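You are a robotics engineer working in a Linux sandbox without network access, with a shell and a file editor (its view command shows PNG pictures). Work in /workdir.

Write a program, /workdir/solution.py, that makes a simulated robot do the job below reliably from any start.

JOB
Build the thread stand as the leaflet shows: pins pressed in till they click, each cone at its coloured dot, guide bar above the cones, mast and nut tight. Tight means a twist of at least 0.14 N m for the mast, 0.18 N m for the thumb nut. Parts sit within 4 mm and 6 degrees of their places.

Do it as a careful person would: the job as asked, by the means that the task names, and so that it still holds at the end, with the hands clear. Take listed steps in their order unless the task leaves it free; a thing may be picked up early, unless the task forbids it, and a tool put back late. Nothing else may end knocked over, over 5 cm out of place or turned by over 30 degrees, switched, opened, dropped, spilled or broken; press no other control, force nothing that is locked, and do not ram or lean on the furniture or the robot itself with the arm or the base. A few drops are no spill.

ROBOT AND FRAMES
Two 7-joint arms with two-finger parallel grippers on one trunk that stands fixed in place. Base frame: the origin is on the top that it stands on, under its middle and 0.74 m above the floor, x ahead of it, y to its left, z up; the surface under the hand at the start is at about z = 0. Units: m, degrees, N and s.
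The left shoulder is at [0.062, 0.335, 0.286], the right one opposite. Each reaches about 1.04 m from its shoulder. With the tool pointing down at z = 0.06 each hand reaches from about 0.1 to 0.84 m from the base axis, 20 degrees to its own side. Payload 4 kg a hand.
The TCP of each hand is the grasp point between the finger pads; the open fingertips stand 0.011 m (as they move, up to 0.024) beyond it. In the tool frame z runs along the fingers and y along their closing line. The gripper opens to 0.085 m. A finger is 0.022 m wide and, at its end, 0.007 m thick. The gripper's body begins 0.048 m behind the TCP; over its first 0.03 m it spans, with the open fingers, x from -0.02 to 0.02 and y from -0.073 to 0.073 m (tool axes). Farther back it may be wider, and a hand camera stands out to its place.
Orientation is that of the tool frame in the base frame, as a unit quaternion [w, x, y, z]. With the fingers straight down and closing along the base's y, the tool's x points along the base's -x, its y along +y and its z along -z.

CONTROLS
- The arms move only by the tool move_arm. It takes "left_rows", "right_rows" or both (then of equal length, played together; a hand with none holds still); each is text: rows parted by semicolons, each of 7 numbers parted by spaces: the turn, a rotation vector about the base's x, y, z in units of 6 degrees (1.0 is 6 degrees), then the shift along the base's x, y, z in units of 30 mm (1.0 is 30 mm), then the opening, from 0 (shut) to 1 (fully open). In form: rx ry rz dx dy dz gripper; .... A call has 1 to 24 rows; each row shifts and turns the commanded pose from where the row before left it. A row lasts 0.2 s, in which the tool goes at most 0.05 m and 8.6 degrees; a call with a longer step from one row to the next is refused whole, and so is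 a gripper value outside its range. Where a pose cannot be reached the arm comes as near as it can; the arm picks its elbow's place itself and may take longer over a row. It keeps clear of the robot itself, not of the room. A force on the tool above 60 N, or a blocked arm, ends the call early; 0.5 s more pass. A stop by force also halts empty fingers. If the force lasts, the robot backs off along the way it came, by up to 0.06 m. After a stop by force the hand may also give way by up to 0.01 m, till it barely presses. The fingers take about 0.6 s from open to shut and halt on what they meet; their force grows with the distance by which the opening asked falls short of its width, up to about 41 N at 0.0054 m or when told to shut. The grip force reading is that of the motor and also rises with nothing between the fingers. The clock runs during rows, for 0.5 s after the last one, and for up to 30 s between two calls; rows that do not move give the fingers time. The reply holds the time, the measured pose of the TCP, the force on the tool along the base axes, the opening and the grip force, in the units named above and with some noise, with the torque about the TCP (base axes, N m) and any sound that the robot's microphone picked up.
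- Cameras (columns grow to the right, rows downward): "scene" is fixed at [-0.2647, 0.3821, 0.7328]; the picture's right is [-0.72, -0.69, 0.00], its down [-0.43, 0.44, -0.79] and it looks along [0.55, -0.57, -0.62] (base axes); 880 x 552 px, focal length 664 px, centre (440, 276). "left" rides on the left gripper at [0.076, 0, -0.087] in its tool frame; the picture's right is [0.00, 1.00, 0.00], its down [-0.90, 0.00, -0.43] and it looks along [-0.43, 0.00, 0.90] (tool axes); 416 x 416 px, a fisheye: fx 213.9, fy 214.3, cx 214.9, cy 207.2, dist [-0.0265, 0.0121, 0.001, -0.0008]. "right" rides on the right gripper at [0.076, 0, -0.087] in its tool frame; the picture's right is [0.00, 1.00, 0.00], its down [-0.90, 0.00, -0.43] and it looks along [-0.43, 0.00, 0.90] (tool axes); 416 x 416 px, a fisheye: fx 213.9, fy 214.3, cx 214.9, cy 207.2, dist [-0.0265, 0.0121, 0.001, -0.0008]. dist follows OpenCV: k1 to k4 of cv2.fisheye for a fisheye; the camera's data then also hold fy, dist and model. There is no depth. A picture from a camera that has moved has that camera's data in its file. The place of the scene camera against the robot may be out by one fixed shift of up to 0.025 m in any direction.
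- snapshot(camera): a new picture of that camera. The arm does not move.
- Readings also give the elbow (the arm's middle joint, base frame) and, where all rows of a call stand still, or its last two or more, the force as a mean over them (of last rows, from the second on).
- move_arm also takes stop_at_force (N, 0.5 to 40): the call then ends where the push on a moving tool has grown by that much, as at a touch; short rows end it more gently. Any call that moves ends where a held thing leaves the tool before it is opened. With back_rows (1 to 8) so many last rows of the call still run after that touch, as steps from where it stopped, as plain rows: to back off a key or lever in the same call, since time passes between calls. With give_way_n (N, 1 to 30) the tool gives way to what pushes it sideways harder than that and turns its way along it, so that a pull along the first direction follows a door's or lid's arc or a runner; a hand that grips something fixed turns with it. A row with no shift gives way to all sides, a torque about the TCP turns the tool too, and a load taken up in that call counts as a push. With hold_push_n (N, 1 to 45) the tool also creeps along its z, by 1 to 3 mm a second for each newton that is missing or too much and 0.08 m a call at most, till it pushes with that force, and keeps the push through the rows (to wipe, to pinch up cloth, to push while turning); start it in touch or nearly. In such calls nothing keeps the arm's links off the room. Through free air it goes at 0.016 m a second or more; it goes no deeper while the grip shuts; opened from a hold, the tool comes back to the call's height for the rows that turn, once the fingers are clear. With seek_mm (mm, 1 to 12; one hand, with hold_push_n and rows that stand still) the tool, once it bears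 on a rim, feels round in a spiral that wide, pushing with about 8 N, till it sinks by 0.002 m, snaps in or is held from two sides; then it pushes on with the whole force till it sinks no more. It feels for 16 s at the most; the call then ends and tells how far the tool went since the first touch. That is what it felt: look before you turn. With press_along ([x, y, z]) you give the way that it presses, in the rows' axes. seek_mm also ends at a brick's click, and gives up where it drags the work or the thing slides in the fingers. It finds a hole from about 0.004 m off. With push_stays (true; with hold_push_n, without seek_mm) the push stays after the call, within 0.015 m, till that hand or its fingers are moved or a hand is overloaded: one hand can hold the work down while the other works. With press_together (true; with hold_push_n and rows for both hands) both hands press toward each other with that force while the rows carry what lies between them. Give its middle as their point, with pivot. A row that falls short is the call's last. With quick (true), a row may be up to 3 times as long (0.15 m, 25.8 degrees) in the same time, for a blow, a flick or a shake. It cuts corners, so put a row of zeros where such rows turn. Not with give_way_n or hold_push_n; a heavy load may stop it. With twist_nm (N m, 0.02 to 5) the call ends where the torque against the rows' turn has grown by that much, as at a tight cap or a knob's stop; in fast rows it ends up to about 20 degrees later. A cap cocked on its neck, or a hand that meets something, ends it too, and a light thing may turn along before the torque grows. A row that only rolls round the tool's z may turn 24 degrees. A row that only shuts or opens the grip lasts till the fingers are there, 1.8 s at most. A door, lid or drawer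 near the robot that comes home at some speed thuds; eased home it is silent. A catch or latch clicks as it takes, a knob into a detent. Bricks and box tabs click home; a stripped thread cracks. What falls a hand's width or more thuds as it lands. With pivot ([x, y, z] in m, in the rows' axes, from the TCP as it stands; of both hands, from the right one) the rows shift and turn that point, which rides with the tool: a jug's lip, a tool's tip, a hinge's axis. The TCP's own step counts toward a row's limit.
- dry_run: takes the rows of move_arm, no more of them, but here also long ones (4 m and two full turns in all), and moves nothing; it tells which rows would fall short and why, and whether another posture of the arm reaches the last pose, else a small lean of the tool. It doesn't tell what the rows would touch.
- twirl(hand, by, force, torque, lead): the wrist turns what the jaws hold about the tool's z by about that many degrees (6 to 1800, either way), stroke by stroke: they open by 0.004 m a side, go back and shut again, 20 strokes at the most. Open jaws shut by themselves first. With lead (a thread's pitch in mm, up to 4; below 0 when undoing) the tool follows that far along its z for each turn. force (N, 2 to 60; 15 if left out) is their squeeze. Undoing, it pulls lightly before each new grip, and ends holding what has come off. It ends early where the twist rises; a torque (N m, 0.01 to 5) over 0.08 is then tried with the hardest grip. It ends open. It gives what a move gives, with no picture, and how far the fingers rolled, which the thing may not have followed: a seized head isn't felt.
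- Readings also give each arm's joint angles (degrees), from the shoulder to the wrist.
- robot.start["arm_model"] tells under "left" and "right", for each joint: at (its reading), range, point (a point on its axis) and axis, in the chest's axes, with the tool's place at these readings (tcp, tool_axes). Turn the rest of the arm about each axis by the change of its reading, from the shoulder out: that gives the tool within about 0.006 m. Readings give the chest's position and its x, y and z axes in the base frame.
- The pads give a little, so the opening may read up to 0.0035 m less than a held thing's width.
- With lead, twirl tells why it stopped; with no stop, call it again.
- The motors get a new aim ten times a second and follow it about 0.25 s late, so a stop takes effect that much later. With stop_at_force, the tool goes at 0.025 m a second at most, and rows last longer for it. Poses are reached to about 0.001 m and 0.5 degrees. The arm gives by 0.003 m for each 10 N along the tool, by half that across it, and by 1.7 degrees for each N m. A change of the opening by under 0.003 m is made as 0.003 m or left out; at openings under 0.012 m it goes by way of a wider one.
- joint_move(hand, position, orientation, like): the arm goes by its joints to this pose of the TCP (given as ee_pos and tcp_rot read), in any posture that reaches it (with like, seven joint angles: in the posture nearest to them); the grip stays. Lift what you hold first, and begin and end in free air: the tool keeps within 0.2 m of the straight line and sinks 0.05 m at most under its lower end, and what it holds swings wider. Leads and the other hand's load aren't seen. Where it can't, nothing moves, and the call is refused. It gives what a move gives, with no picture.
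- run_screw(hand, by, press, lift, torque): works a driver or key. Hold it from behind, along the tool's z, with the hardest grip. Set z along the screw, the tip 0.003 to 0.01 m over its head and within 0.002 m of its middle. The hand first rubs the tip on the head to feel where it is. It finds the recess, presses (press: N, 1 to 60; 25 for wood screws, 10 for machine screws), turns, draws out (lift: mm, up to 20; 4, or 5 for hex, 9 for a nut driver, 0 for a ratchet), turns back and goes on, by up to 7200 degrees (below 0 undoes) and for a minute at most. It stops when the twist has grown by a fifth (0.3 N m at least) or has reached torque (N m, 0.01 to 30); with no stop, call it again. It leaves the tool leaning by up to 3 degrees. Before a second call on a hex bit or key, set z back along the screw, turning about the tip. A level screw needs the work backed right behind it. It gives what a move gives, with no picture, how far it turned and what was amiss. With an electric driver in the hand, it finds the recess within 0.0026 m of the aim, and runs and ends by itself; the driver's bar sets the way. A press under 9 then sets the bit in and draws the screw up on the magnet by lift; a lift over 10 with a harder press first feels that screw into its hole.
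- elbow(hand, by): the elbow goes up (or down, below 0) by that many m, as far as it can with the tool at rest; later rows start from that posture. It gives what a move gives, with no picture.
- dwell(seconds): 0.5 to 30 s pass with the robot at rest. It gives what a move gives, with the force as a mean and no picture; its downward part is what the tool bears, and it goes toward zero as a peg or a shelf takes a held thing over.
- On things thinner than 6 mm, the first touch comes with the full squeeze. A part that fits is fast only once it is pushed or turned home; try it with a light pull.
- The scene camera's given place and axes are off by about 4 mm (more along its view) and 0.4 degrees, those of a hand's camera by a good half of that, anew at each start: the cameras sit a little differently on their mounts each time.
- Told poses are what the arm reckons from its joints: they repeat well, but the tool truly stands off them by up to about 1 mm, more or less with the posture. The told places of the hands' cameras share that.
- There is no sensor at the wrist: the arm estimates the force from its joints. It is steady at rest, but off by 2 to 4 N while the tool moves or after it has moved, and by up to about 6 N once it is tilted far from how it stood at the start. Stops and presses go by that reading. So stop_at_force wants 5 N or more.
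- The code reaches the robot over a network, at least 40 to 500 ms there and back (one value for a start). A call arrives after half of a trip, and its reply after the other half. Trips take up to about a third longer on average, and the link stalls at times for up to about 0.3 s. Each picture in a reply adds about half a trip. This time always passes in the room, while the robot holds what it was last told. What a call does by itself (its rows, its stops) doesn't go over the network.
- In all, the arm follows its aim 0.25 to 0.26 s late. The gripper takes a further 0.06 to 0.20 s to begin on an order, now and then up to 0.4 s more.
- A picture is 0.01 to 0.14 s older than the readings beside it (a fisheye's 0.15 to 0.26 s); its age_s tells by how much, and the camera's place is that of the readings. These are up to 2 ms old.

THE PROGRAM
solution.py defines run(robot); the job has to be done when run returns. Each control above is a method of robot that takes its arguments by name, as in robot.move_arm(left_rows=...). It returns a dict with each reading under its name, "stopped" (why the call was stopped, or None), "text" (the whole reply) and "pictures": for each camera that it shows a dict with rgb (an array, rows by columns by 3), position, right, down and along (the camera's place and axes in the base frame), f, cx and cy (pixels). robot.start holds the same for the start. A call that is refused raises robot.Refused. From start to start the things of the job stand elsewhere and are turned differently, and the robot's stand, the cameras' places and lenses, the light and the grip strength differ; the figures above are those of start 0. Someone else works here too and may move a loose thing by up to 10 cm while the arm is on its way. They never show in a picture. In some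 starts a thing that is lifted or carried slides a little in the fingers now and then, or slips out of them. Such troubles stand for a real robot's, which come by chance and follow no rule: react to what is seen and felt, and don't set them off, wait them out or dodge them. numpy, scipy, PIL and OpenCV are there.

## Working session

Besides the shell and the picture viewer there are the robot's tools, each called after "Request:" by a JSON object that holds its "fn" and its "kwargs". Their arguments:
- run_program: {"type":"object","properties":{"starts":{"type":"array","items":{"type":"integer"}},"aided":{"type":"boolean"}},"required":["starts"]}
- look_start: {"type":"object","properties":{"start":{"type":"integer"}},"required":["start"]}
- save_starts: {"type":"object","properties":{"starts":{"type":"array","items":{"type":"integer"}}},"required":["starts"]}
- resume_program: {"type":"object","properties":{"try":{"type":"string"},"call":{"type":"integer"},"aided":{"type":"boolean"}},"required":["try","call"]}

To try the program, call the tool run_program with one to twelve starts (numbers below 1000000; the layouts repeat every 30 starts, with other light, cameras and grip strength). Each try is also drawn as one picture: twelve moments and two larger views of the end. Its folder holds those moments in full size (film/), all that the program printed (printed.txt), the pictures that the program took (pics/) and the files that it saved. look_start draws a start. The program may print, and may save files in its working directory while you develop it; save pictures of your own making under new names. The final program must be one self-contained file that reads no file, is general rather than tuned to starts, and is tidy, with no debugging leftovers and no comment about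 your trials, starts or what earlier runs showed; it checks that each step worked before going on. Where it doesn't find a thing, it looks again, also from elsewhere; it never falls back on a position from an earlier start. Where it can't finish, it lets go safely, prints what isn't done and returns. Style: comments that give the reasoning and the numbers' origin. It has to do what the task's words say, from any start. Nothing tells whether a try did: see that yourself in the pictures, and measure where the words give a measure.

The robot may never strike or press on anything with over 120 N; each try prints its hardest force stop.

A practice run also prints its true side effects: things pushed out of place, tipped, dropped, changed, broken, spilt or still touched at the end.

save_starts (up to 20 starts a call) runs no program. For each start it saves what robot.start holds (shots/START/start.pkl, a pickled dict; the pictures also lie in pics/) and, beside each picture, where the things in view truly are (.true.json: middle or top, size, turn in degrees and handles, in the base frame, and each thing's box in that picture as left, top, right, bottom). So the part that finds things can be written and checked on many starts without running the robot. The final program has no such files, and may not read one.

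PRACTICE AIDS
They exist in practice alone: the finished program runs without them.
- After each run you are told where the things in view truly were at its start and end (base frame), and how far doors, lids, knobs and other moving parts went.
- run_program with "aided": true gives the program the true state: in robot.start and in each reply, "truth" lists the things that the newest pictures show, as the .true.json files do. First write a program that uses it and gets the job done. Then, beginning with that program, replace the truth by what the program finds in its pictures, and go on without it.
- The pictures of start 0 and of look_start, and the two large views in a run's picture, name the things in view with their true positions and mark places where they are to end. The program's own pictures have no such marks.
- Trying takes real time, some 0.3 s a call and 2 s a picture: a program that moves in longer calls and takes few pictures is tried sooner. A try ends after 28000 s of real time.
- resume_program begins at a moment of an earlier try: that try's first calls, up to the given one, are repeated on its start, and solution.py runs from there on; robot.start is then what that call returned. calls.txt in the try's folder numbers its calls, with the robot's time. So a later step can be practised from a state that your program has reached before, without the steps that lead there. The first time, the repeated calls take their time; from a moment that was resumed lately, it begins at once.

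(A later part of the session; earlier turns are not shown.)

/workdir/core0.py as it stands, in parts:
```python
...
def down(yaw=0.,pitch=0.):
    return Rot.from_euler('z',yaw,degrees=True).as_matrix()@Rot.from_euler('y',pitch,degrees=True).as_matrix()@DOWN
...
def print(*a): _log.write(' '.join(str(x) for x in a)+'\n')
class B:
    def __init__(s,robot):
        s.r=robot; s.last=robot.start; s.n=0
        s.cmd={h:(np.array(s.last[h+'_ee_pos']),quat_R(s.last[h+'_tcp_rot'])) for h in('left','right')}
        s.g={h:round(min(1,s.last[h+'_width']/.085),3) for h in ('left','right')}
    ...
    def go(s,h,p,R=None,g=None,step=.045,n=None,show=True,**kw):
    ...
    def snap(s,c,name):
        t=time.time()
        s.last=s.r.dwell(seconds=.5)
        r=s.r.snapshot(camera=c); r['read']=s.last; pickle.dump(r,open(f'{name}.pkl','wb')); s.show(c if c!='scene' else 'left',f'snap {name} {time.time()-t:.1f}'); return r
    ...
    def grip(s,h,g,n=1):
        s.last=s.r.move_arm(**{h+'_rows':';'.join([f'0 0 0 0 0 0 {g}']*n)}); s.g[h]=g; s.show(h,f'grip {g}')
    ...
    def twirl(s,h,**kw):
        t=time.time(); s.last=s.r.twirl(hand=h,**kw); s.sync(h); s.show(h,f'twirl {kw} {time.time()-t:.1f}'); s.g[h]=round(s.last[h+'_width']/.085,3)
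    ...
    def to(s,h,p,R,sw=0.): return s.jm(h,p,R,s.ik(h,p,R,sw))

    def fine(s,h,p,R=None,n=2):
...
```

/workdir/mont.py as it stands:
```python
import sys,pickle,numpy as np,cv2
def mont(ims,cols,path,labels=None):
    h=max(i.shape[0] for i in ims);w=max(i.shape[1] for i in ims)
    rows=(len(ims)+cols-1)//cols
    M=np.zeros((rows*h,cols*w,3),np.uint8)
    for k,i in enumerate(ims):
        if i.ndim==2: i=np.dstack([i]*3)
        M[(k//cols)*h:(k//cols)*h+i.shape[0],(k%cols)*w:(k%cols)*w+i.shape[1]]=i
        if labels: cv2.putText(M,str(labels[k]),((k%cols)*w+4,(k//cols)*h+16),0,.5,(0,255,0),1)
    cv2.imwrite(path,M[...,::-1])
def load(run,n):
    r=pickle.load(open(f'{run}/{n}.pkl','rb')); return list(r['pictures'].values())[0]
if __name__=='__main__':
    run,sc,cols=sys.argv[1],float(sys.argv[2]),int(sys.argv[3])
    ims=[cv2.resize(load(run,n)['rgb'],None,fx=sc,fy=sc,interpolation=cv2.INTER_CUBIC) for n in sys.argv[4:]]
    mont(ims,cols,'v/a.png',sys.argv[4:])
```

View /workdir/v/a.png

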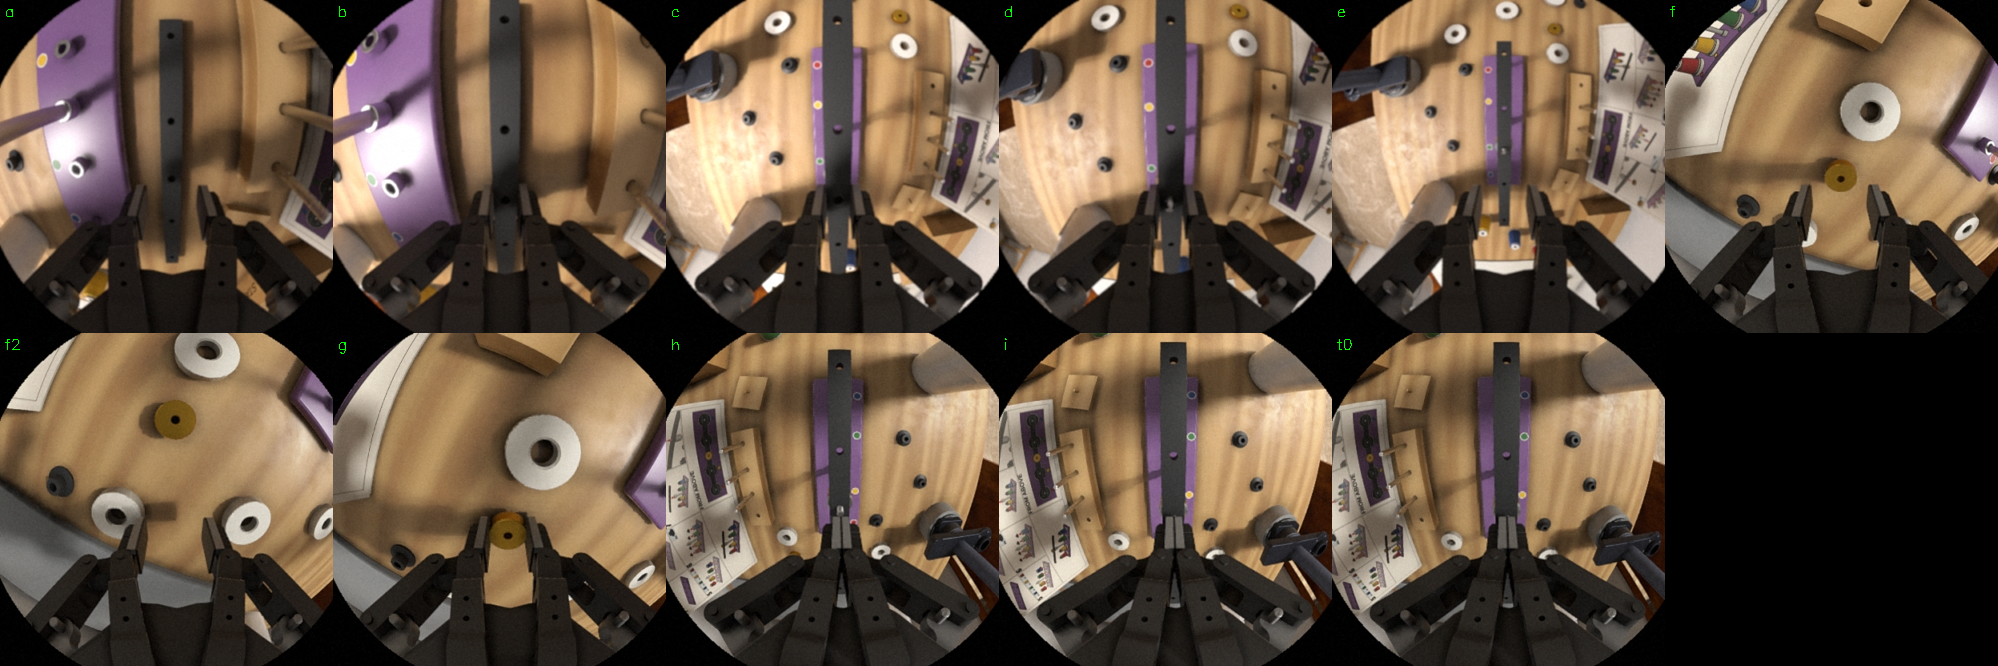

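```bash
cd /workdir && grep -v '^snap\|^left_\|^right_\|^chest' runs/009_start0/log.txt | sed 's/stopped in row/SIR/; s/the force on the tool changed.*got/force/; s/stop None \[\] \[\]//; s/T \[[^]]*\]//; s/J \[[^]]*\]//' | cut -c1-200 | head -20 | tail -14; ls runs/009_start0/film; grep -n "" runs/009_start0/calls.txt | sed -n '128,146p'; python3 -c "
from PIL import Image
import glob
f=sorted(glob.glob('runs/009_start0/film/*'))
im=Image.open(f[-1]); print(im.size); im.resize((1320,828)).save('v/a.png')"
```

```text
   err [-0.3 -0.5  0. ] [ 0.    0.16 -0.03]
go [ 0.328 -0.205  0.027] {} rt=1.0 | t 379.8 [0.3277, -0.2056, 0.027] [0.001, 0.712, 0.702, -0.001] F [-1.2, -1.6, -0.1]  w 0.0384 0.1  
grip 0 | t 381.0 [0.3277, -0.2056, 0.0272] [-0.004, 0.713, 0.701, 0.0] F [-0.1, -2.6, -0.7]  w 0.0179 40.9  
go [ 0.328 -0.205  0.25 ] {} rt=2.3 | t 383.9 [0.328, -0.2058, 0.2502] [-0.002, 0.713, 0.702, -0.001] F [-0.9, -2.4, -2.1]  w 0.0179 40.3  
go [ 0.245 -0.135  0.25 ] {} rt=1.8 | t 385.2 [0.2448, -0.1358, 0.2504] [-0.004, 0.707, 0.707, -0.002] F [-1.1, -0.6, 0.7]  w 0.0179 41.0  
go [ 0.245 -0.135  0.222] {} rt=1.1 | t 386.0 [0.2453, -0.1353, 0.2219] [-0.003, 0.708, 0.707, -0.003] F [-2.2, -2.4, -0.6]  w 0.0179 40.8  
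   err [-0.5  0.3 -0.2] [ 0.   -0.49  0.08]
   err [0.7 0.2 0.2] [-0.    0.16  0.16]
go [ 0.245 -0.135  0.18 ] {'stop_at_force': 6} rt=4.4 | t 394.3 [0.2455, -0.1342, 0.1935] [0.001, 0.708, 0.706, 0.001] F [-1.2, -2.7, 1.3]  w 0.0179 40.6  stop SIR 13 (right hand): force [] []
grip 0.4 | t 396.6 [0.2447, -0.1351, 0.1935] [0.001, 0.708, 0.706, 0.001] F [-0.9, -1.0, 0.7]  w 0.0345 0.1  
go [ 0.245 -0.135  0.3  ] {} rt=0.8 | t 397.8 [0.2446, -0.136, 0.3002] [0.002, 0.708, 0.707, 0.003] F [-1.1, -1.5, -0.6]  w 0.0345 0.0  
jm [0.35, -0.45, 0.3] [-22.5, 2.0, 0.0, 105.9, -0.0, 72.1, 142.5] 3.8 | t 404.6 [0.3502, -0.4497, 0.2997] [-0.001, 0.501, 0.866, 0.001] F [-2.1, -1.5, 0.7]  w 0.0345 0.0  
jm [0.357, 0.096, 0.2] [38.2, 16.6, 0.0, 108.3, -0.0, 55.2, 21.8] 2.3 | t 408.1 [0.3572, 0.096, 0.1996] [-0.001, 0.865, -0.502, 0.0] F [2.0, 2.0, 0.1]  w 0.0292 0.0  
grip 0.5 | t 409.3 [0.3572, 0.0961, 0.1997] [-0.001, 0.866, -0.501, 0.0] F [1.9, 2.0, 0.1]  w 0.0423 0.0  
00_349s.png
01_371s.png
02_412s.png
03_436s.png
04_440s.png
05_444s.png
06_451s.png
07_455s.png
08_458s.png
09_460s.png
10_465s.png
11_465s.png
128:128 416.3 s move_arm
129:129 417.4 s dwell
130:130 418.2 s move_arm
131:131 419.2 s dwell
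132:132 420.1 s move_arm
133:133 421.2 s move_arm
134:134 422.5 s move_arm
135:135 423.6 s dwell
136:136 423.6 s snapshot
137:137 425.0 s move_arm
138:138 427.3 s joint_move
139:139 428.1 s move_arm
140:140 429.2 s dwell
141:141 430.0 s move_arm
142:142 431.1 s dwell
143:143 431.9 s move_arm
144:144 433.0 s dwell
145:145 433.1 s snapshot
146:146 435.8 s move_arm
(640, 400)
```

View /workdir/v/a.png

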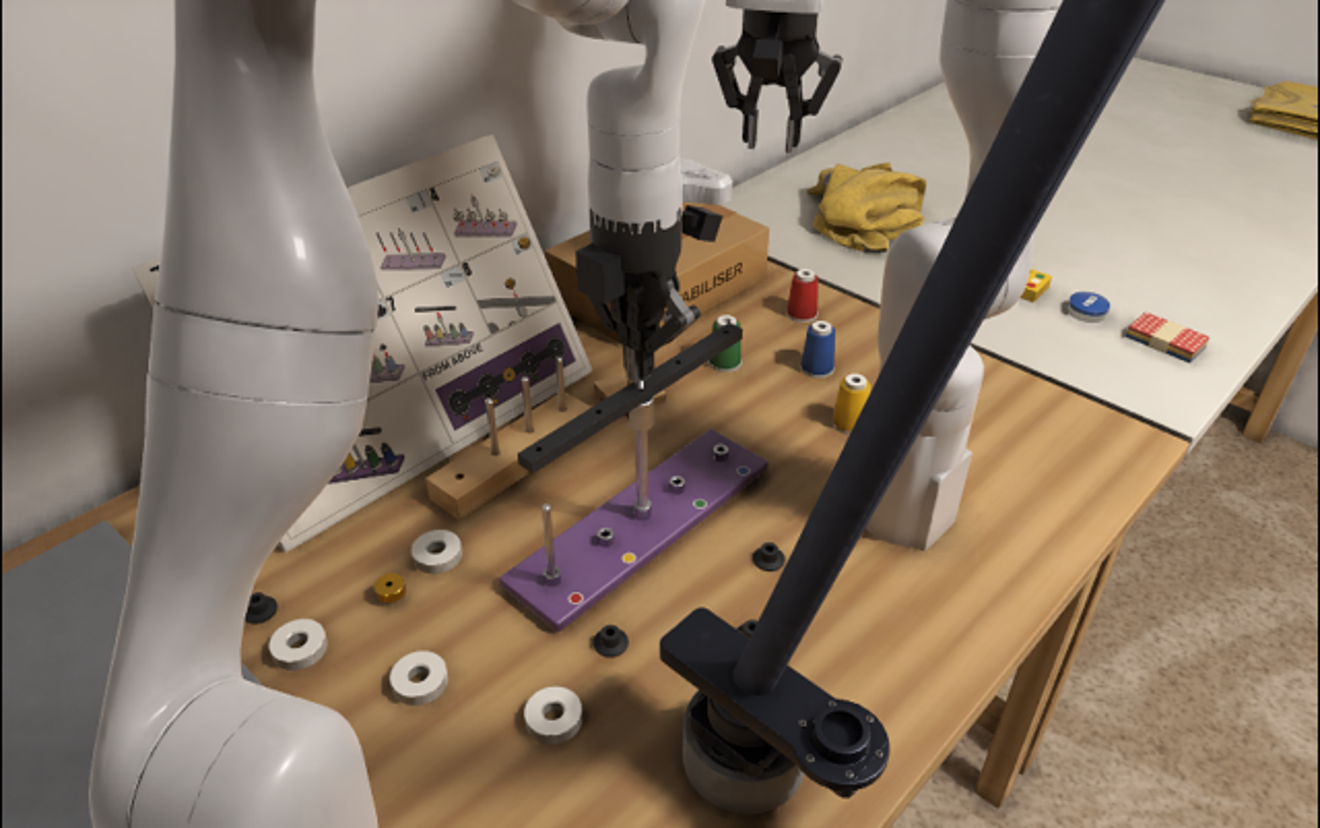

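```bash
cd /workdir && cat core0.py > solution.py; cat >> solution.py <<'E'
def run(robot):
    b=B(robot)
    N=[.3552,.0936]; b.g['left']=0
    for k in range(3):
        for z in (.034,.045,.06,.1):
            b.go('left',N+[z],step=.01); b.snap('left',f'a{k}{int(z*1000)}')
            if b.last['left_width']<.01: break
        else: break
        b.grip('left',.55); b.go('left',N+[.028],step=.01); b.grip('left',0)
    b.go('left',N+[.26]); b.to('left',[.245,-.135,.26],down(90)); b.go('left',[.245,-.135,.228]); b.fine('left',[.245,-.135,.228]); b.snap('left','h')
    if b.last['left_width']<.01: return
    b.go('left',[.245,-.135,.2],step=.002,stop_at_force=6); b.snap('left','i')
    tr=lambda: print([(t['yaw'],t['centre']) for t in b.r.snapshot(camera='scene')['truth'] if t['name'] in('guide bar','mast','thread stand base')])
    for i in range(6):
        b.twirl('left',by=720,force=15,lead=1.0,torque=.25); st=b.last['stopped']; b.snap('left','t%d'%i); tr()
        if st: break
    for tq in (.35,.5,1.):
        b.twirl('left',by=60,force=15,lead=1.0,torque=tq); tr()
E
sed -i 's/s.r=robot; s.last=robot.start; s.n=0/s.r=robot; s.last=robot.start if "left_ee_pos" in robot.start else robot.dwell(seconds=.5); s.n=0/' core0.py solution.py
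```

```text
(no output)
```

Request:
{"fn": "resume_program", "kwargs": {"try": "runs/009_start0", "call": 135, "aided": true}}

```text
start 0: the program ran to its end; ended at 665 s after 42 calls; force stops 0; side effects: none; picture: runs/010_start0/film.png
truly, at the start (base frame, m): thread stand base middle [0.245, -0.135, 0.015], turned -90.0 degrees; cone seat middle [0.364, 0.034, 0.007], turned 3.0 degrees; thread cone middle [0.368, -0.571, 0.031], turned 122.0 degrees; spool cap middle [0.162, -0.007, 0.008], turned -55.0 degrees; cone seat middle [0.362, 0.188, 0.007], turned 100.0 degrees; thread cone middle [0.186, -0.42, 0.031], turned -45.0 degrees; spool cap middle [0.072, -0.099, 0.008], turned 70.0 degrees; cone seat middle [0.253, 0.136, 0.007], turned -102.0 degrees; thread cone middle [0.371, -0.415, 0.031], turned -117.0 degrees; spool cap middle [0.429, 0.19, 0.008], turned -54.0 degrees; cone seat middle [0.14, 0.082, 0.007], turned -57.0 degrees; thread cone middle [0.279, -0.483, 0.031], turned -69.0 degrees; spool cap middle [0.121, -0.186, 0.008], turned 146.0 degrees; guide bar middle [0.328, -0.205, 0.006], turned -91.0 degrees; mast middle [0.409, -0.285, 0.098], turned 164.0 degrees; spool pin middle [0.413, -0.036, 0.053], turned -178.0 degrees
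truly, at the end (base frame, m): thread stand base middle [0.245, -0.135, 0.015], turned -90.0 degrees; cone seat middle [0.364, 0.034, 0.007], turned 3.0 degrees; thread cone middle [0.368, -0.571, 0.031], turned 122.0 degrees; spool cap middle [0.162, -0.007, 0.008], turned -55.0 degrees; cone seat middle [0.362, 0.188, 0.007], turned 100.0 degrees; thread cone middle [0.186, -0.42, 0.031], turned -45.0 degrees; spool cap middle [0.072, -0.099, 0.008], turned 70.0 degrees; cone seat middle [0.253, 0.136, 0.007], turned -102.0 degrees; thread cone middle [0.371, -0.415, 0.031], turned -117.0 degrees; spool cap middle [0.429, 0.19, 0.008], turned -54.0 degrees; cone seat middle [0.14, 0.082, 0.007], turned -57.0 degrees; thread cone middle [0.279, -0.483, 0.031], turned -69.0 degrees; spool cap middle [0.121, -0.186, 0.008], turned 146.0 degrees; guide bar middle [0.246, -0.134, 0.172], turned -90.0 degrees; mast middle [0.245, -0.135, 0.102], turned 164.0 degrees; spool pin middle [0.245, -0.013, 0.064], turned 94.0 degrees
```

```bash
cd /workdir; grep -v '^snap\|^left_\|^right_\|^chest' runs/010_start0/log.txt | sed 's/stopped in row/SIR/; s/the force on the tool changed.*got/force/; s/stop None \[\] \[\]//; s/J \[[^]]*\]//; s/, .stopped: [^]]*//' | cut -c1-300; ls runs/010_start0/*.pkl | xargs -n1 basename | tr '\n' ' '; python3 mont.py runs/010_start0 .8 6 $(ls runs/010_start0/*.pkl | xargs -n1 basename | sed 's/.pkl//' | head -12)
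```

```text
go [0.3552 0.0936 0.034 ] {} rt=0.9 | t 424.3 [0.3556, 0.093, 0.0342] [0.002, 0.867, -0.499, 0.001] F [0.2, 0.3, -2.7] T [0.06, -0.04, -0.22] w 0.0271 40.2  
go [0.3552 0.0936 0.045 ] {} rt=1.0 | t 426.6 [0.356, 0.0932, 0.0449] [0.002, 0.867, -0.499, 0.0] F [0.4, 0.7, -2.5] T [0.18, -0.1, -0.21] w 0.0271 40.7  
go [0.3552 0.0936 0.06  ] {} rt=1.2 | t 428.8 [0.3554, 0.0936, 0.0601] [0.002, 0.867, -0.499, 0.0] F [0.5, 1.5, -1.6] T [-0.11, -0.12, -0.1] w 0.0271 40.5  
go [0.3552 0.0936 0.1   ] {} rt=1.7 | t 431.6 [0.3552, 0.0934, 0.0999] [0.002, 0.867, -0.499, 0.0] F [1.1, 1.6, -3.0] T [0.03, 0.12, -0.12] w 0.0271 40.2  
go [0.3552 0.0936 0.26  ] {} rt=2.1 | t 435.0 [0.3557, 0.0938, 0.2591] [0.002, 0.867, -0.499, 0.0] F [0.4, -0.4, -1.1] T [0.11, -0.27, 0.03] w 0.0271 40.8  
jm [0.245, -0.135, 0.26] [68.3, 28.1, 0.0, 78.0, 0.0, 73.9, 21.7] 2.9 | t 437.9 [0.2454, -0.134, 0.2605] [0.0, 0.708, -0.706, 0.0] F [0.8, 0.5, -1.1] T [0.03, 0.07, -0.04] w 0.0271 40.9  
go [ 0.245 -0.135  0.228] {} rt=0.9 | t 438.7 [0.2452, -0.1345, 0.2286] [0.0, 0.708, -0.706, 0.0] F [0.5, -0.3, -1.4] T [0.14, -0.03, -0.12] w 0.0271 40.1  
   err [-0.2 -0.9  0. ] [ 0.    0.   -0.16]
   err [-0.2  0.4  0.1] [ 0.    0.   -0.16]
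go [ 0.245 -0.135  0.2  ] {'stop_at_force': 6} rt=3.3 | t 446.4 [0.2446, -0.1348, 0.2134] [-0.001, -0.705, 0.71, 0.001] F [0.9, 0.5, 1.2] T [0.14, -0.1, -0.05] w 0.026 40.7  stop SIR 10 (left hand): force [] []
twirl {'by': 720, 'force': 15, 'lead': 1.0, 'torque': 0.25} 57.7 | t 496.9 [0.2446, -0.135, 0.2116] [0.006, 0.709, 0.705, -0.001] F [0.8, 0.2, 0.1] T [0.13, -0.07, 0.05] w 0.0391 0.1  stop None ['fingers rolled: 720.0', 'strokes: 5'] []
[(-90.0, [0.245, -0.135, 0.015]), (-90.0, [0.245, -0.134, 0.172]), (164.0, [0.245, -0.135, 0.102])]
twirl {'by': 720, 'force': 15, 'lead': 1.0, 'torque': 0.25} 60.6 | t 556.5 [0.2448, -0.1348, 0.2102] [0.001, 0.706, 0.708, -0.009] F [1.5, 0.2, 0.5] T [0.02, 0.06, 0.01] w 0.0391 0.1  stop None ['fingers rolled: 720.0', 'strokes: 5'] []
[(-90.0, [0.245, -0.135, 0.015]), (-90.0, [0.246, -0.134, 0.172]), (164.0, [0.245, -0.135, 0.102])]
twirl {'by': 720, 'force': 15, 'lead': 1.0, 'torque': 0.25} 75.2 | t 625.3 [0.2447, -0.1348, 0.209] [-0.004, 0.373, 0.928, -0.005] F [1.8, 1.5, -0.6] T [-0.12, -0.08, -0.03] w 0.0391 0.0  stop the twist at the wrist rose to the torque asked for ['fingers rolled: 695.0', 'strokes: 6'] []
[(-90.0, [0.245, -0.135, 0.015]), (-88.0, [0.246, -0.134, 0.172]), (166.0, [0.245, -0.135, 0.102])]
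twirl {'by': 60, 'force': 15, 'lead': 1.0, 'torque': 0.35} 13.2 | t 638.2 [0.2448, -0.1349, 0.2088] [-0.004, 0.453, 0.891, -0.003] F [1.3, -0.2, -0.3] T [0.21, 0.16, 0.05] w 0.0391 0.0  stop the twist at the wrist rose to the torque asked for ['fingers rolled: 2.0', 'strokes: 2'] []
[(-90.0, [0.245, -0.135, 0.015]), (-90.0, [0.246, -0.134, 0.172]), (164.0, [0.245, -0.135, 0.102])]
twirl {'by': 60, 'force': 15, 'lead': 1.0, 'torque': 0.5} 13.7 | t 649.8 [0.2448, -0.1349, 0.2086] [-0.004, 0.52, 0.854, -0.002] F [0.6, 1.0, -0.2] T [-0.14, -0.04, -0.02] w 0.0391 0.0  stop the twist at the wrist rose to the torque asked for ['fingers rolled: 1.0', 'strokes: 2'] []
[(-90.0, [0.245, -0.135, 0.015]), (-90.0, [0.246, -0.134, 0.172]), (164.0, [0.245, -0.135, 0.102])]
twirl {'by': 60, 'force': 15, 'lead': 1.0, 'torque': 1.0} 16.9 | t 664.7 [0.245, -0.1351, 0.2087] [-0.004, 0.51, 0.86, -0.001] F [1.4, -0.2, -1.2] T [0.3, 0.11, -0.02] w 0.0396 0.2  stop None ['fingers rolled: 60.0', 'strokes: 2'] []
[(-90.0, [0.245, -0.135, 0.015]), (-90.0, [0.246, -0.134, 0.172]), (164.0, [0.245, -0.135, 0.102])]
a0100.pkl a034.pkl a045.pkl a060.pkl h.pkl i.pkl t0.pkl t1.pkl t2.pkl 
```

View /workdir/v/a.png

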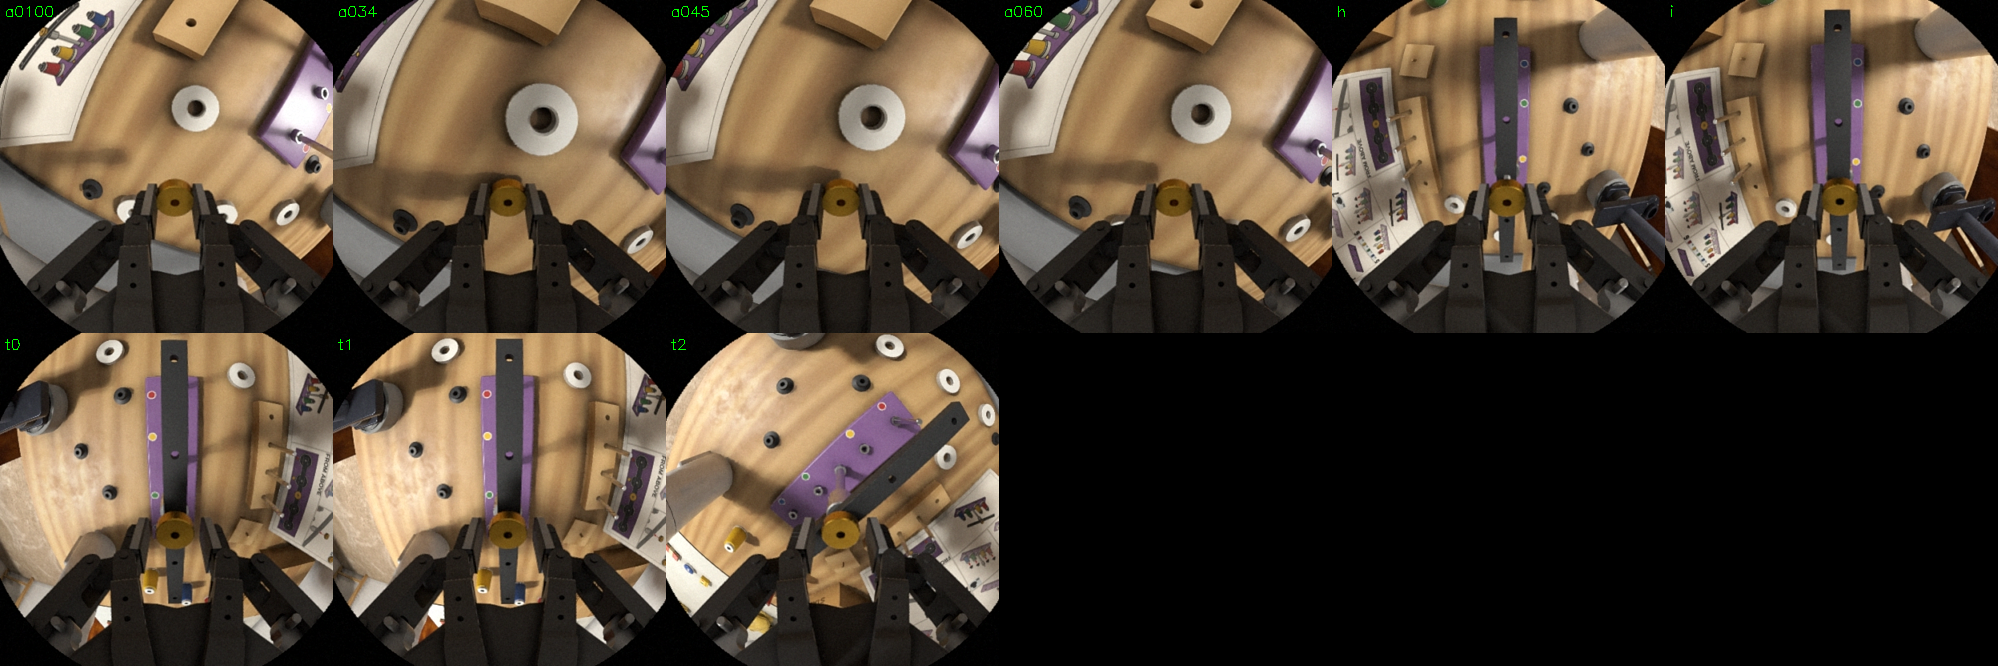

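```bash
cd /workdir; ls; cat core0.py; cat cam0.py; cat mont.py; cat lay.py; ls runs runs/004* | head -80
```

```text
__pycache__
cam0.py
core0.py
lay.py
mont.py
pics
runs
shots
solution.py
start0
v
import time, pickle, os
import numpy as np, cv2
from scipy.spatial.transform import Rotation as Rot

def quat_R(q): return Rot.from_quat([q[1],q[2],q[3],q[0]]).as_matrix()
DOWN=np.diag([-1.,1.,-1.])
def down(yaw=0.,pitch=0.):
    return Rot.from_euler('z',yaw,degrees=True).as_matrix()@Rot.from_euler('y',pitch,degrees=True).as_matrix()@DOWN
_log=open('log.txt','w',buffering=1)
def print(*a): _log.write(' '.join(str(x) for x in a)+'\n')
class B:
    def __init__(s,robot):
        s.r=robot; s.last=robot.start if "left_ee_pos" in robot.start else robot.dwell(seconds=.5); s.n=0
        s.cmd={h:(np.array(s.last[h+'_ee_pos']),quat_R(s.last[h+'_tcp_rot'])) for h in('left','right')}
        s.g={h:round(min(1,s.last[h+'_width']/.085),3) for h in ('left','right')}
    def sync(s,h): s.cmd[h]=(np.array(s.last[h+'_ee_pos']),quat_R(s.last[h+'_tcp_rot']))
    def rows(s,h,p,R=None,g=None,step=.045,n=None):
        p0,R0=s.cmd[h]; R=R0 if R is None else R; g=s.g[h] if g is None else g
        d=np.array(p)-p0; rv=Rot.from_matrix(R@R0.T).as_rotvec(degrees=True)
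        n=n or max(1,int(np.ceil(max(np.linalg.norm(d)/step,np.linalg.norm(rv)/8))))
        row=' '.join(f'{v:.5f}' for v in [*(rv/6/n),*(d/.03/n),g])
        return [row]*n,R,g
    def go(s,h,p,R=None,g=None,step=.045,n=None,show=True,**kw):
        rows,R,g=s.rows(h,p,R,g,step,n)
        for i in range(0,len(rows),24):
            t=time.time()
            s.last=s.r.move_arm(**{h+'_rows':';'.join(rows[i:i+24])},**kw)
        s.cmd[h]=(np.array(p,float),R); s.g[h]=g
        if show: s.show(h,f'go {np.round(p,4)} {kw} rt={time.time()-t:.1f}')
        if s.last['stopped'] or kw or np.linalg.norm(s.cmd[h][0]-s.last[h+'_ee_pos'])>.004: s.sync(h)
        return s.last
    def show(s,h,tag=''):
        r=s.last
        print(tag,'| t',r["clock"],r[h+'_ee_pos'],r[h+'_tcp_rot'],'F',r[h+'_wrist_force'],'T',r[h+'_wrist_torque'],'w',r[h+'_width'],r[h+'_gripper_force'],'J',r[h+'_joint angles'],'stop',r['stopped'],[l for l in r['text'].split('\n') if not l.startswith(('left_','right_','chest','clock','left joints','right joints','stopped in'))],[k+str(v) for k,v in r.items() if k.startswith(('left_','right_')) and k.split('_',1)[1] not in ('mean force','ee_pos','tcp_rot','wrist_force','wrist_torque','width','gripper_force','joint angles','elbow')])
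    def snap(s,c,name):
        t=time.time()
        s.last=s.r.dwell(seconds=.5)
        r=s.r.snapshot(camera=c); r['read']=s.last; pickle.dump(r,open(f'{name}.pkl','wb')); s.show(c if c!='scene' else 'left',f'snap {name} {time.time()-t:.1f}'); return r
    def truth(s,name): return [t for t in s.r.start['truth'] if t['name']==name]

    def grip(s,h,g,n=1):
        s.last=s.r.move_arm(**{h+'_rows':';'.join([f'0 0 0 0 0 0 {g}']*n)}); s.g[h]=g; s.show(h,f'grip {g}')
    def still(s,h,n=5,**kw):
        s.last=s.r.move_arm(**{h+'_rows':';'.join([f'0 0 0 0 0 0 {s.g[h]}']*n)},**kw); s.show(h,f'still {kw}'); s.sync(h)
    def jm(s,h,p,R,like=None):
        q=Rot.from_matrix(R).as_quat(); kw={} if like is None else {'like':list(like)}
        t=time.time()
        try: s.last=s.r.joint_move(hand=h,position=list(map(float,p)),orientation=[q[3],q[0],q[1],q[2]],**kw)
        except s.r.Refused as e: print('refused',e); return False
        s.cmd[h]=(np.array(p,float),R); s.show(h,f'jm {p} {like} {time.time()-t:.1f}'); return True
    def twirl(s,h,**kw):
        t=time.time(); s.last=s.r.twirl(hand=h,**kw); s.sync(h); s.show(h,f'twirl {kw} {time.time()-t:.1f}'); s.g[h]=round(s.last[h+'_width']/.085,3)
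    def ik(s,h,p,R,sw=0.):
        sg=1 if h=='left' else -1
        S=np.array([.06,.33*sg,.2858]); a,b=.4208,.3143
        W=np.array(p)-R[:,2]*.3095; d=W-S; L=np.linalg.norm(d); d/=L
        q4=np.arccos(np.clip((L*L-a*a-b*b)/(2*a*b),-1,1)); k=(a*a-b*b+L*L)/(2*L); hh=np.sqrt(max(a*a-k*k,1e-6))
        up=np.array([0,0,1.])-d*d[2]; up/=np.linalg.norm(up)
        E=S+d*k+hh*(np.cos(np.radians(sw))*up+np.sin(np.radians(sw))*np.cross(d,up))
        u=(E-S)/a; f=(W-E)/b; n=np.cross(u,f); n/=np.linalg.norm(n)
        R3=np.array([np.cross(n,u),n,u]).T
        def zyz(M,ref):
            t=np.arccos(np.clip(M[2,2],-1,1)); a1=np.arctan2(M[1,2],M[0,2]); a3=np.arctan2(M[2,1],-M[2,0])
            w=lambda x:(x+np.pi)%(2*np.pi)-np.pi
            return [(a1,t,a3),(w(a1+np.pi),-t,w(a3+np.pi))]
        a1,q2,a3=min(zyz(R3,0),key=lambda t:abs(t[2]))
        M=(R3@Rot.from_euler('y',q4).as_matrix()).T@R@np.diag([-1.,-1,1])
        a5,q6,a7=zyz(M,0)[0]
        return np.degrees([-sg*a1,q2,sg*a3,q4,sg*a5,q6,sg*a7]).round(1).tolist()
    def to(s,h,p,R,sw=0.): return s.jm(h,p,R,s.ik(h,p,R,sw))

    def fine(s,h,p,R=None,n=2):
        for i in range(n):
            s.last=s.r.dwell(seconds=.5)
            R=s.cmd[h][1] if R is None else R
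            s.sync(h); e=np.array(p)-s.cmd[h][0]; print('   err',(e*1000).round(1),Rot.from_matrix(R@s.cmd[h][1].T).as_rotvec(degrees=True).round(2))
            if np.abs(e).max()<.00025: break
            s.go(h,p,R,show=False)
        s.cmd[h]=(np.array(p,float),R)
import numpy as np, cv2, pickle
class Cam:
    def __init__(s,p):
        s.rgb=p['rgb']; s.c=np.array(p['position'],float)
        R=np.array([p['right'],p['down'],p['along']],float).T
        u,_,vt=np.linalg.svd(R); s.R=u@vt
        s.fx=p['f']; s.fy=p.get('fy',p['f']); s.cx=p['cx']; s.cy=p['cy']; s.k=p.get('dist')
    def proj(s,P):
        q=(np.asarray(P,float)-s.c)@s.R
        if s.k is None: return np.stack([s.fx*q[...,0]/q[...,2]+s.cx,s.fy*q[...,1]/q[...,2]+s.cy],-1)
        r=np.hypot(q[...,0],q[...,1])+1e-12; t=np.arctan2(r,q[...,2]); k=s.k
        d=t*(1+k[0]*t**2+k[1]*t**4+k[2]*t**6+k[3]*t**8)/r
        return np.stack([s.fx*q[...,0]*d+s.cx,s.fy*q[...,1]*d+s.cy],-1)
    def ray(s,uv):
        uv=np.asarray(uv,float); x=(uv[...,0]-s.cx)/s.fx; y=(uv[...,1]-s.cy)/s.fy
        if s.k is None: d=np.stack([x,y,np.ones_like(x)],-1)
        else:
            r=np.hypot(x,y)+1e-12; t=r.copy(); k=s.k
            for _ in range(8): t=r/(1+k[0]*t**2+k[1]*t**4+k[2]*t**6+k[3]*t**8)
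            d=np.stack([np.sin(t)*x/r,np.sin(t)*y/r,np.cos(t)],-1)
        d=d@s.R.T; return d/np.linalg.norm(d,axis=-1,keepdims=True)
    def on(s,uv,z):
        d=s.ray(uv); return s.c+d*((z-s.c[2])/d[...,2])[...,None]
    def plane(s,o,u,v,w,h,res):
        a=(np.arange(w)-(w-1)/2)*res; b=(np.arange(h)-(h-1)/2)*res
        P=np.array(o)+a[None,:,None]*np.array(u)+b[:,None,None]*np.array(v)
        m=s.proj(P).astype(np.float32)
        return cv2.remap(s.rgb,m[...,0],m[...,1],cv2.INTER_CUBIC)
def ld(run,n):
    r=pickle.load(open(f'{run}/{n}.pkl','rb')); return Cam(list(r['pictures'].values())[0])
def grid(im,res,step=.01):
    im=im.copy(); h,w=im.shape[:2]; k=step/res
    for i in range(-60,61):
        x=int(round((w-1)/2+i*k)); y=int(round((h-1)/2+i*k))
        if 0<=x<w: im[::4,x]=(0,255,255) if i else (255,0,0)
        if 0<=y<h: im[y,::4]=(0,255,255) if i else (255,0,0)
    return im
import sys,pickle,numpy as np,cv2
def mont(ims,cols,path,labels=None):
    h=max(i.shape[0] for i in ims);w=max(i.shape[1] for i in ims)
    rows=(len(ims)+cols-1)//cols
    M=np.zeros((rows*h,cols*w,3),np.uint8)
    for k,i in enumerate(ims):
        if i.ndim==2: i=np.dstack([i]*3)
        M[(k//cols)*h:(k//cols)*h+i.shape[0],(k%cols)*w:(k%cols)*w+i.shape[1]]=i
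        if labels: cv2.putText(M,str(labels[k]),((k%cols)*w+4,(k//cols)*h+16),0,.5,(0,255,0),1)
    cv2.imwrite(path,M[...,::-1])
def load(run,n):
    r=pickle.load(open(f'{run}/{n}.pkl','rb')); return list(r['pictures'].values())[0]
if __name__=='__main__':
    run,sc,cols=sys.argv[1],float(sys.argv[2]),int(sys.argv[3])
    ims=[cv2.resize(load(run,n)['rgb'],None,fx=sc,fy=sc,interpolation=cv2.INTER_CUBIC) for n in sys.argv[4:]]
    mont(ims,cols,'v/a.png',sys.argv[4:])
import json,pickle,numpy as np
import cv2
def truth(s):
    th={}
    for c in ['scene','left','right']:
        for t in json.load(open(f'shots/{s}/pics/000_{c}.true.json'))['things']:
            th[(t['name'],tuple(t['centre']))]=t
    return list(th.values())
if __name__=='__main__':
    W,H=400,250
    M=np.full((H*6,W*5,3),255,np.uint8)
    sc=270
    for s in range(30):
        ox,oy=(s%5)*W+W//2,(s//5)*H+H-40
        P=lambda x,y:(int(ox-y*sc),int(oy-x*sc))
        cv2.putText(M,str(s),((s%5)*W+5,(s//5)*H+20),0,0.6,(0,0,0),1)
        for p in [(0,0),(.062,.335),(.062,-.335)]: cv2.circle(M,P(*p),int(.046*sc),(150,150,150),1)
        col={'cone seat':(200,200,0),'thread cone':(0,0,255),'spool cap':(0,0,0),'mast':(0,150,0),'spool pin':(255,0,0),'guide bar':(0,0,0),'thread stand base':(200,0,200)}
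        for t in truth(s):
            c=t['centre'];a=np.radians(t['yaw']);u=np.array([np.cos(a),np.sin(a)]);v=np.array([-u[1],u[0]])
            if t['size'][0]>.1:
                pts=[P(*(np.array(c[:2])+i*u*t['size'][0]/2+j*v*t['size'][1]/2)) for i,j in[(1,1),(1,-1),(-1,-1),(-1,1)]]
                cv2.polylines(M,[np.array(pts)],True,col[t['name']],1)
            else: cv2.circle(M,P(*c[:2]),max(2,int(t['size'][0]/2*sc)),col.get(t['name'],(0,128,255)),-1)
        cv2.rectangle(M,((s%5)*W,(s//5)*H),((s%5)*W+W,(s//5)*H+H),(0,0,0),1)
    cv2.imwrite('v/lay.png',M)
    al={}
    for s in range(30):
        for t in truth(s): al.setdefault(t['name'],[]).append(t['centre']+t['size']+[t['yaw']])
    for n,v in al.items():
        v=np.array(v);print(n,len(v),v.min(0),v.max(0))
    for s in range(30):
        d=pickle.load(open(f'shots/{s}/start.pkl','rb'));p=d['pictures']
        print(s,p['scene']['position'],p['scene']['f'],p['scene']['rgb'].shape,p['left']['f'],p['left']['rgb'].shape,p['left'].get('model'),p['right']['f'],d['left_ee_pos'],d['right_ee_pos'],d['chest position'],[ (t['yaw']) for t in truth(s) if 'base' in t['name']])
runs:
003_start0
004_start0
005_start0
006_start0
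007_start0
008_start0
009_start0
010_start0

runs/004_start0:
a.pkl
b.pkl
c.pkl
calls.txt
d.pkl
e.pkl
f.pkl
film
film.png
g.pkl
h.pkl
i.pkl
j.pkl
k.pkl
l.pkl
log.txt
m.pkl
n.pkl
pics
printed.txt
solution.py
```

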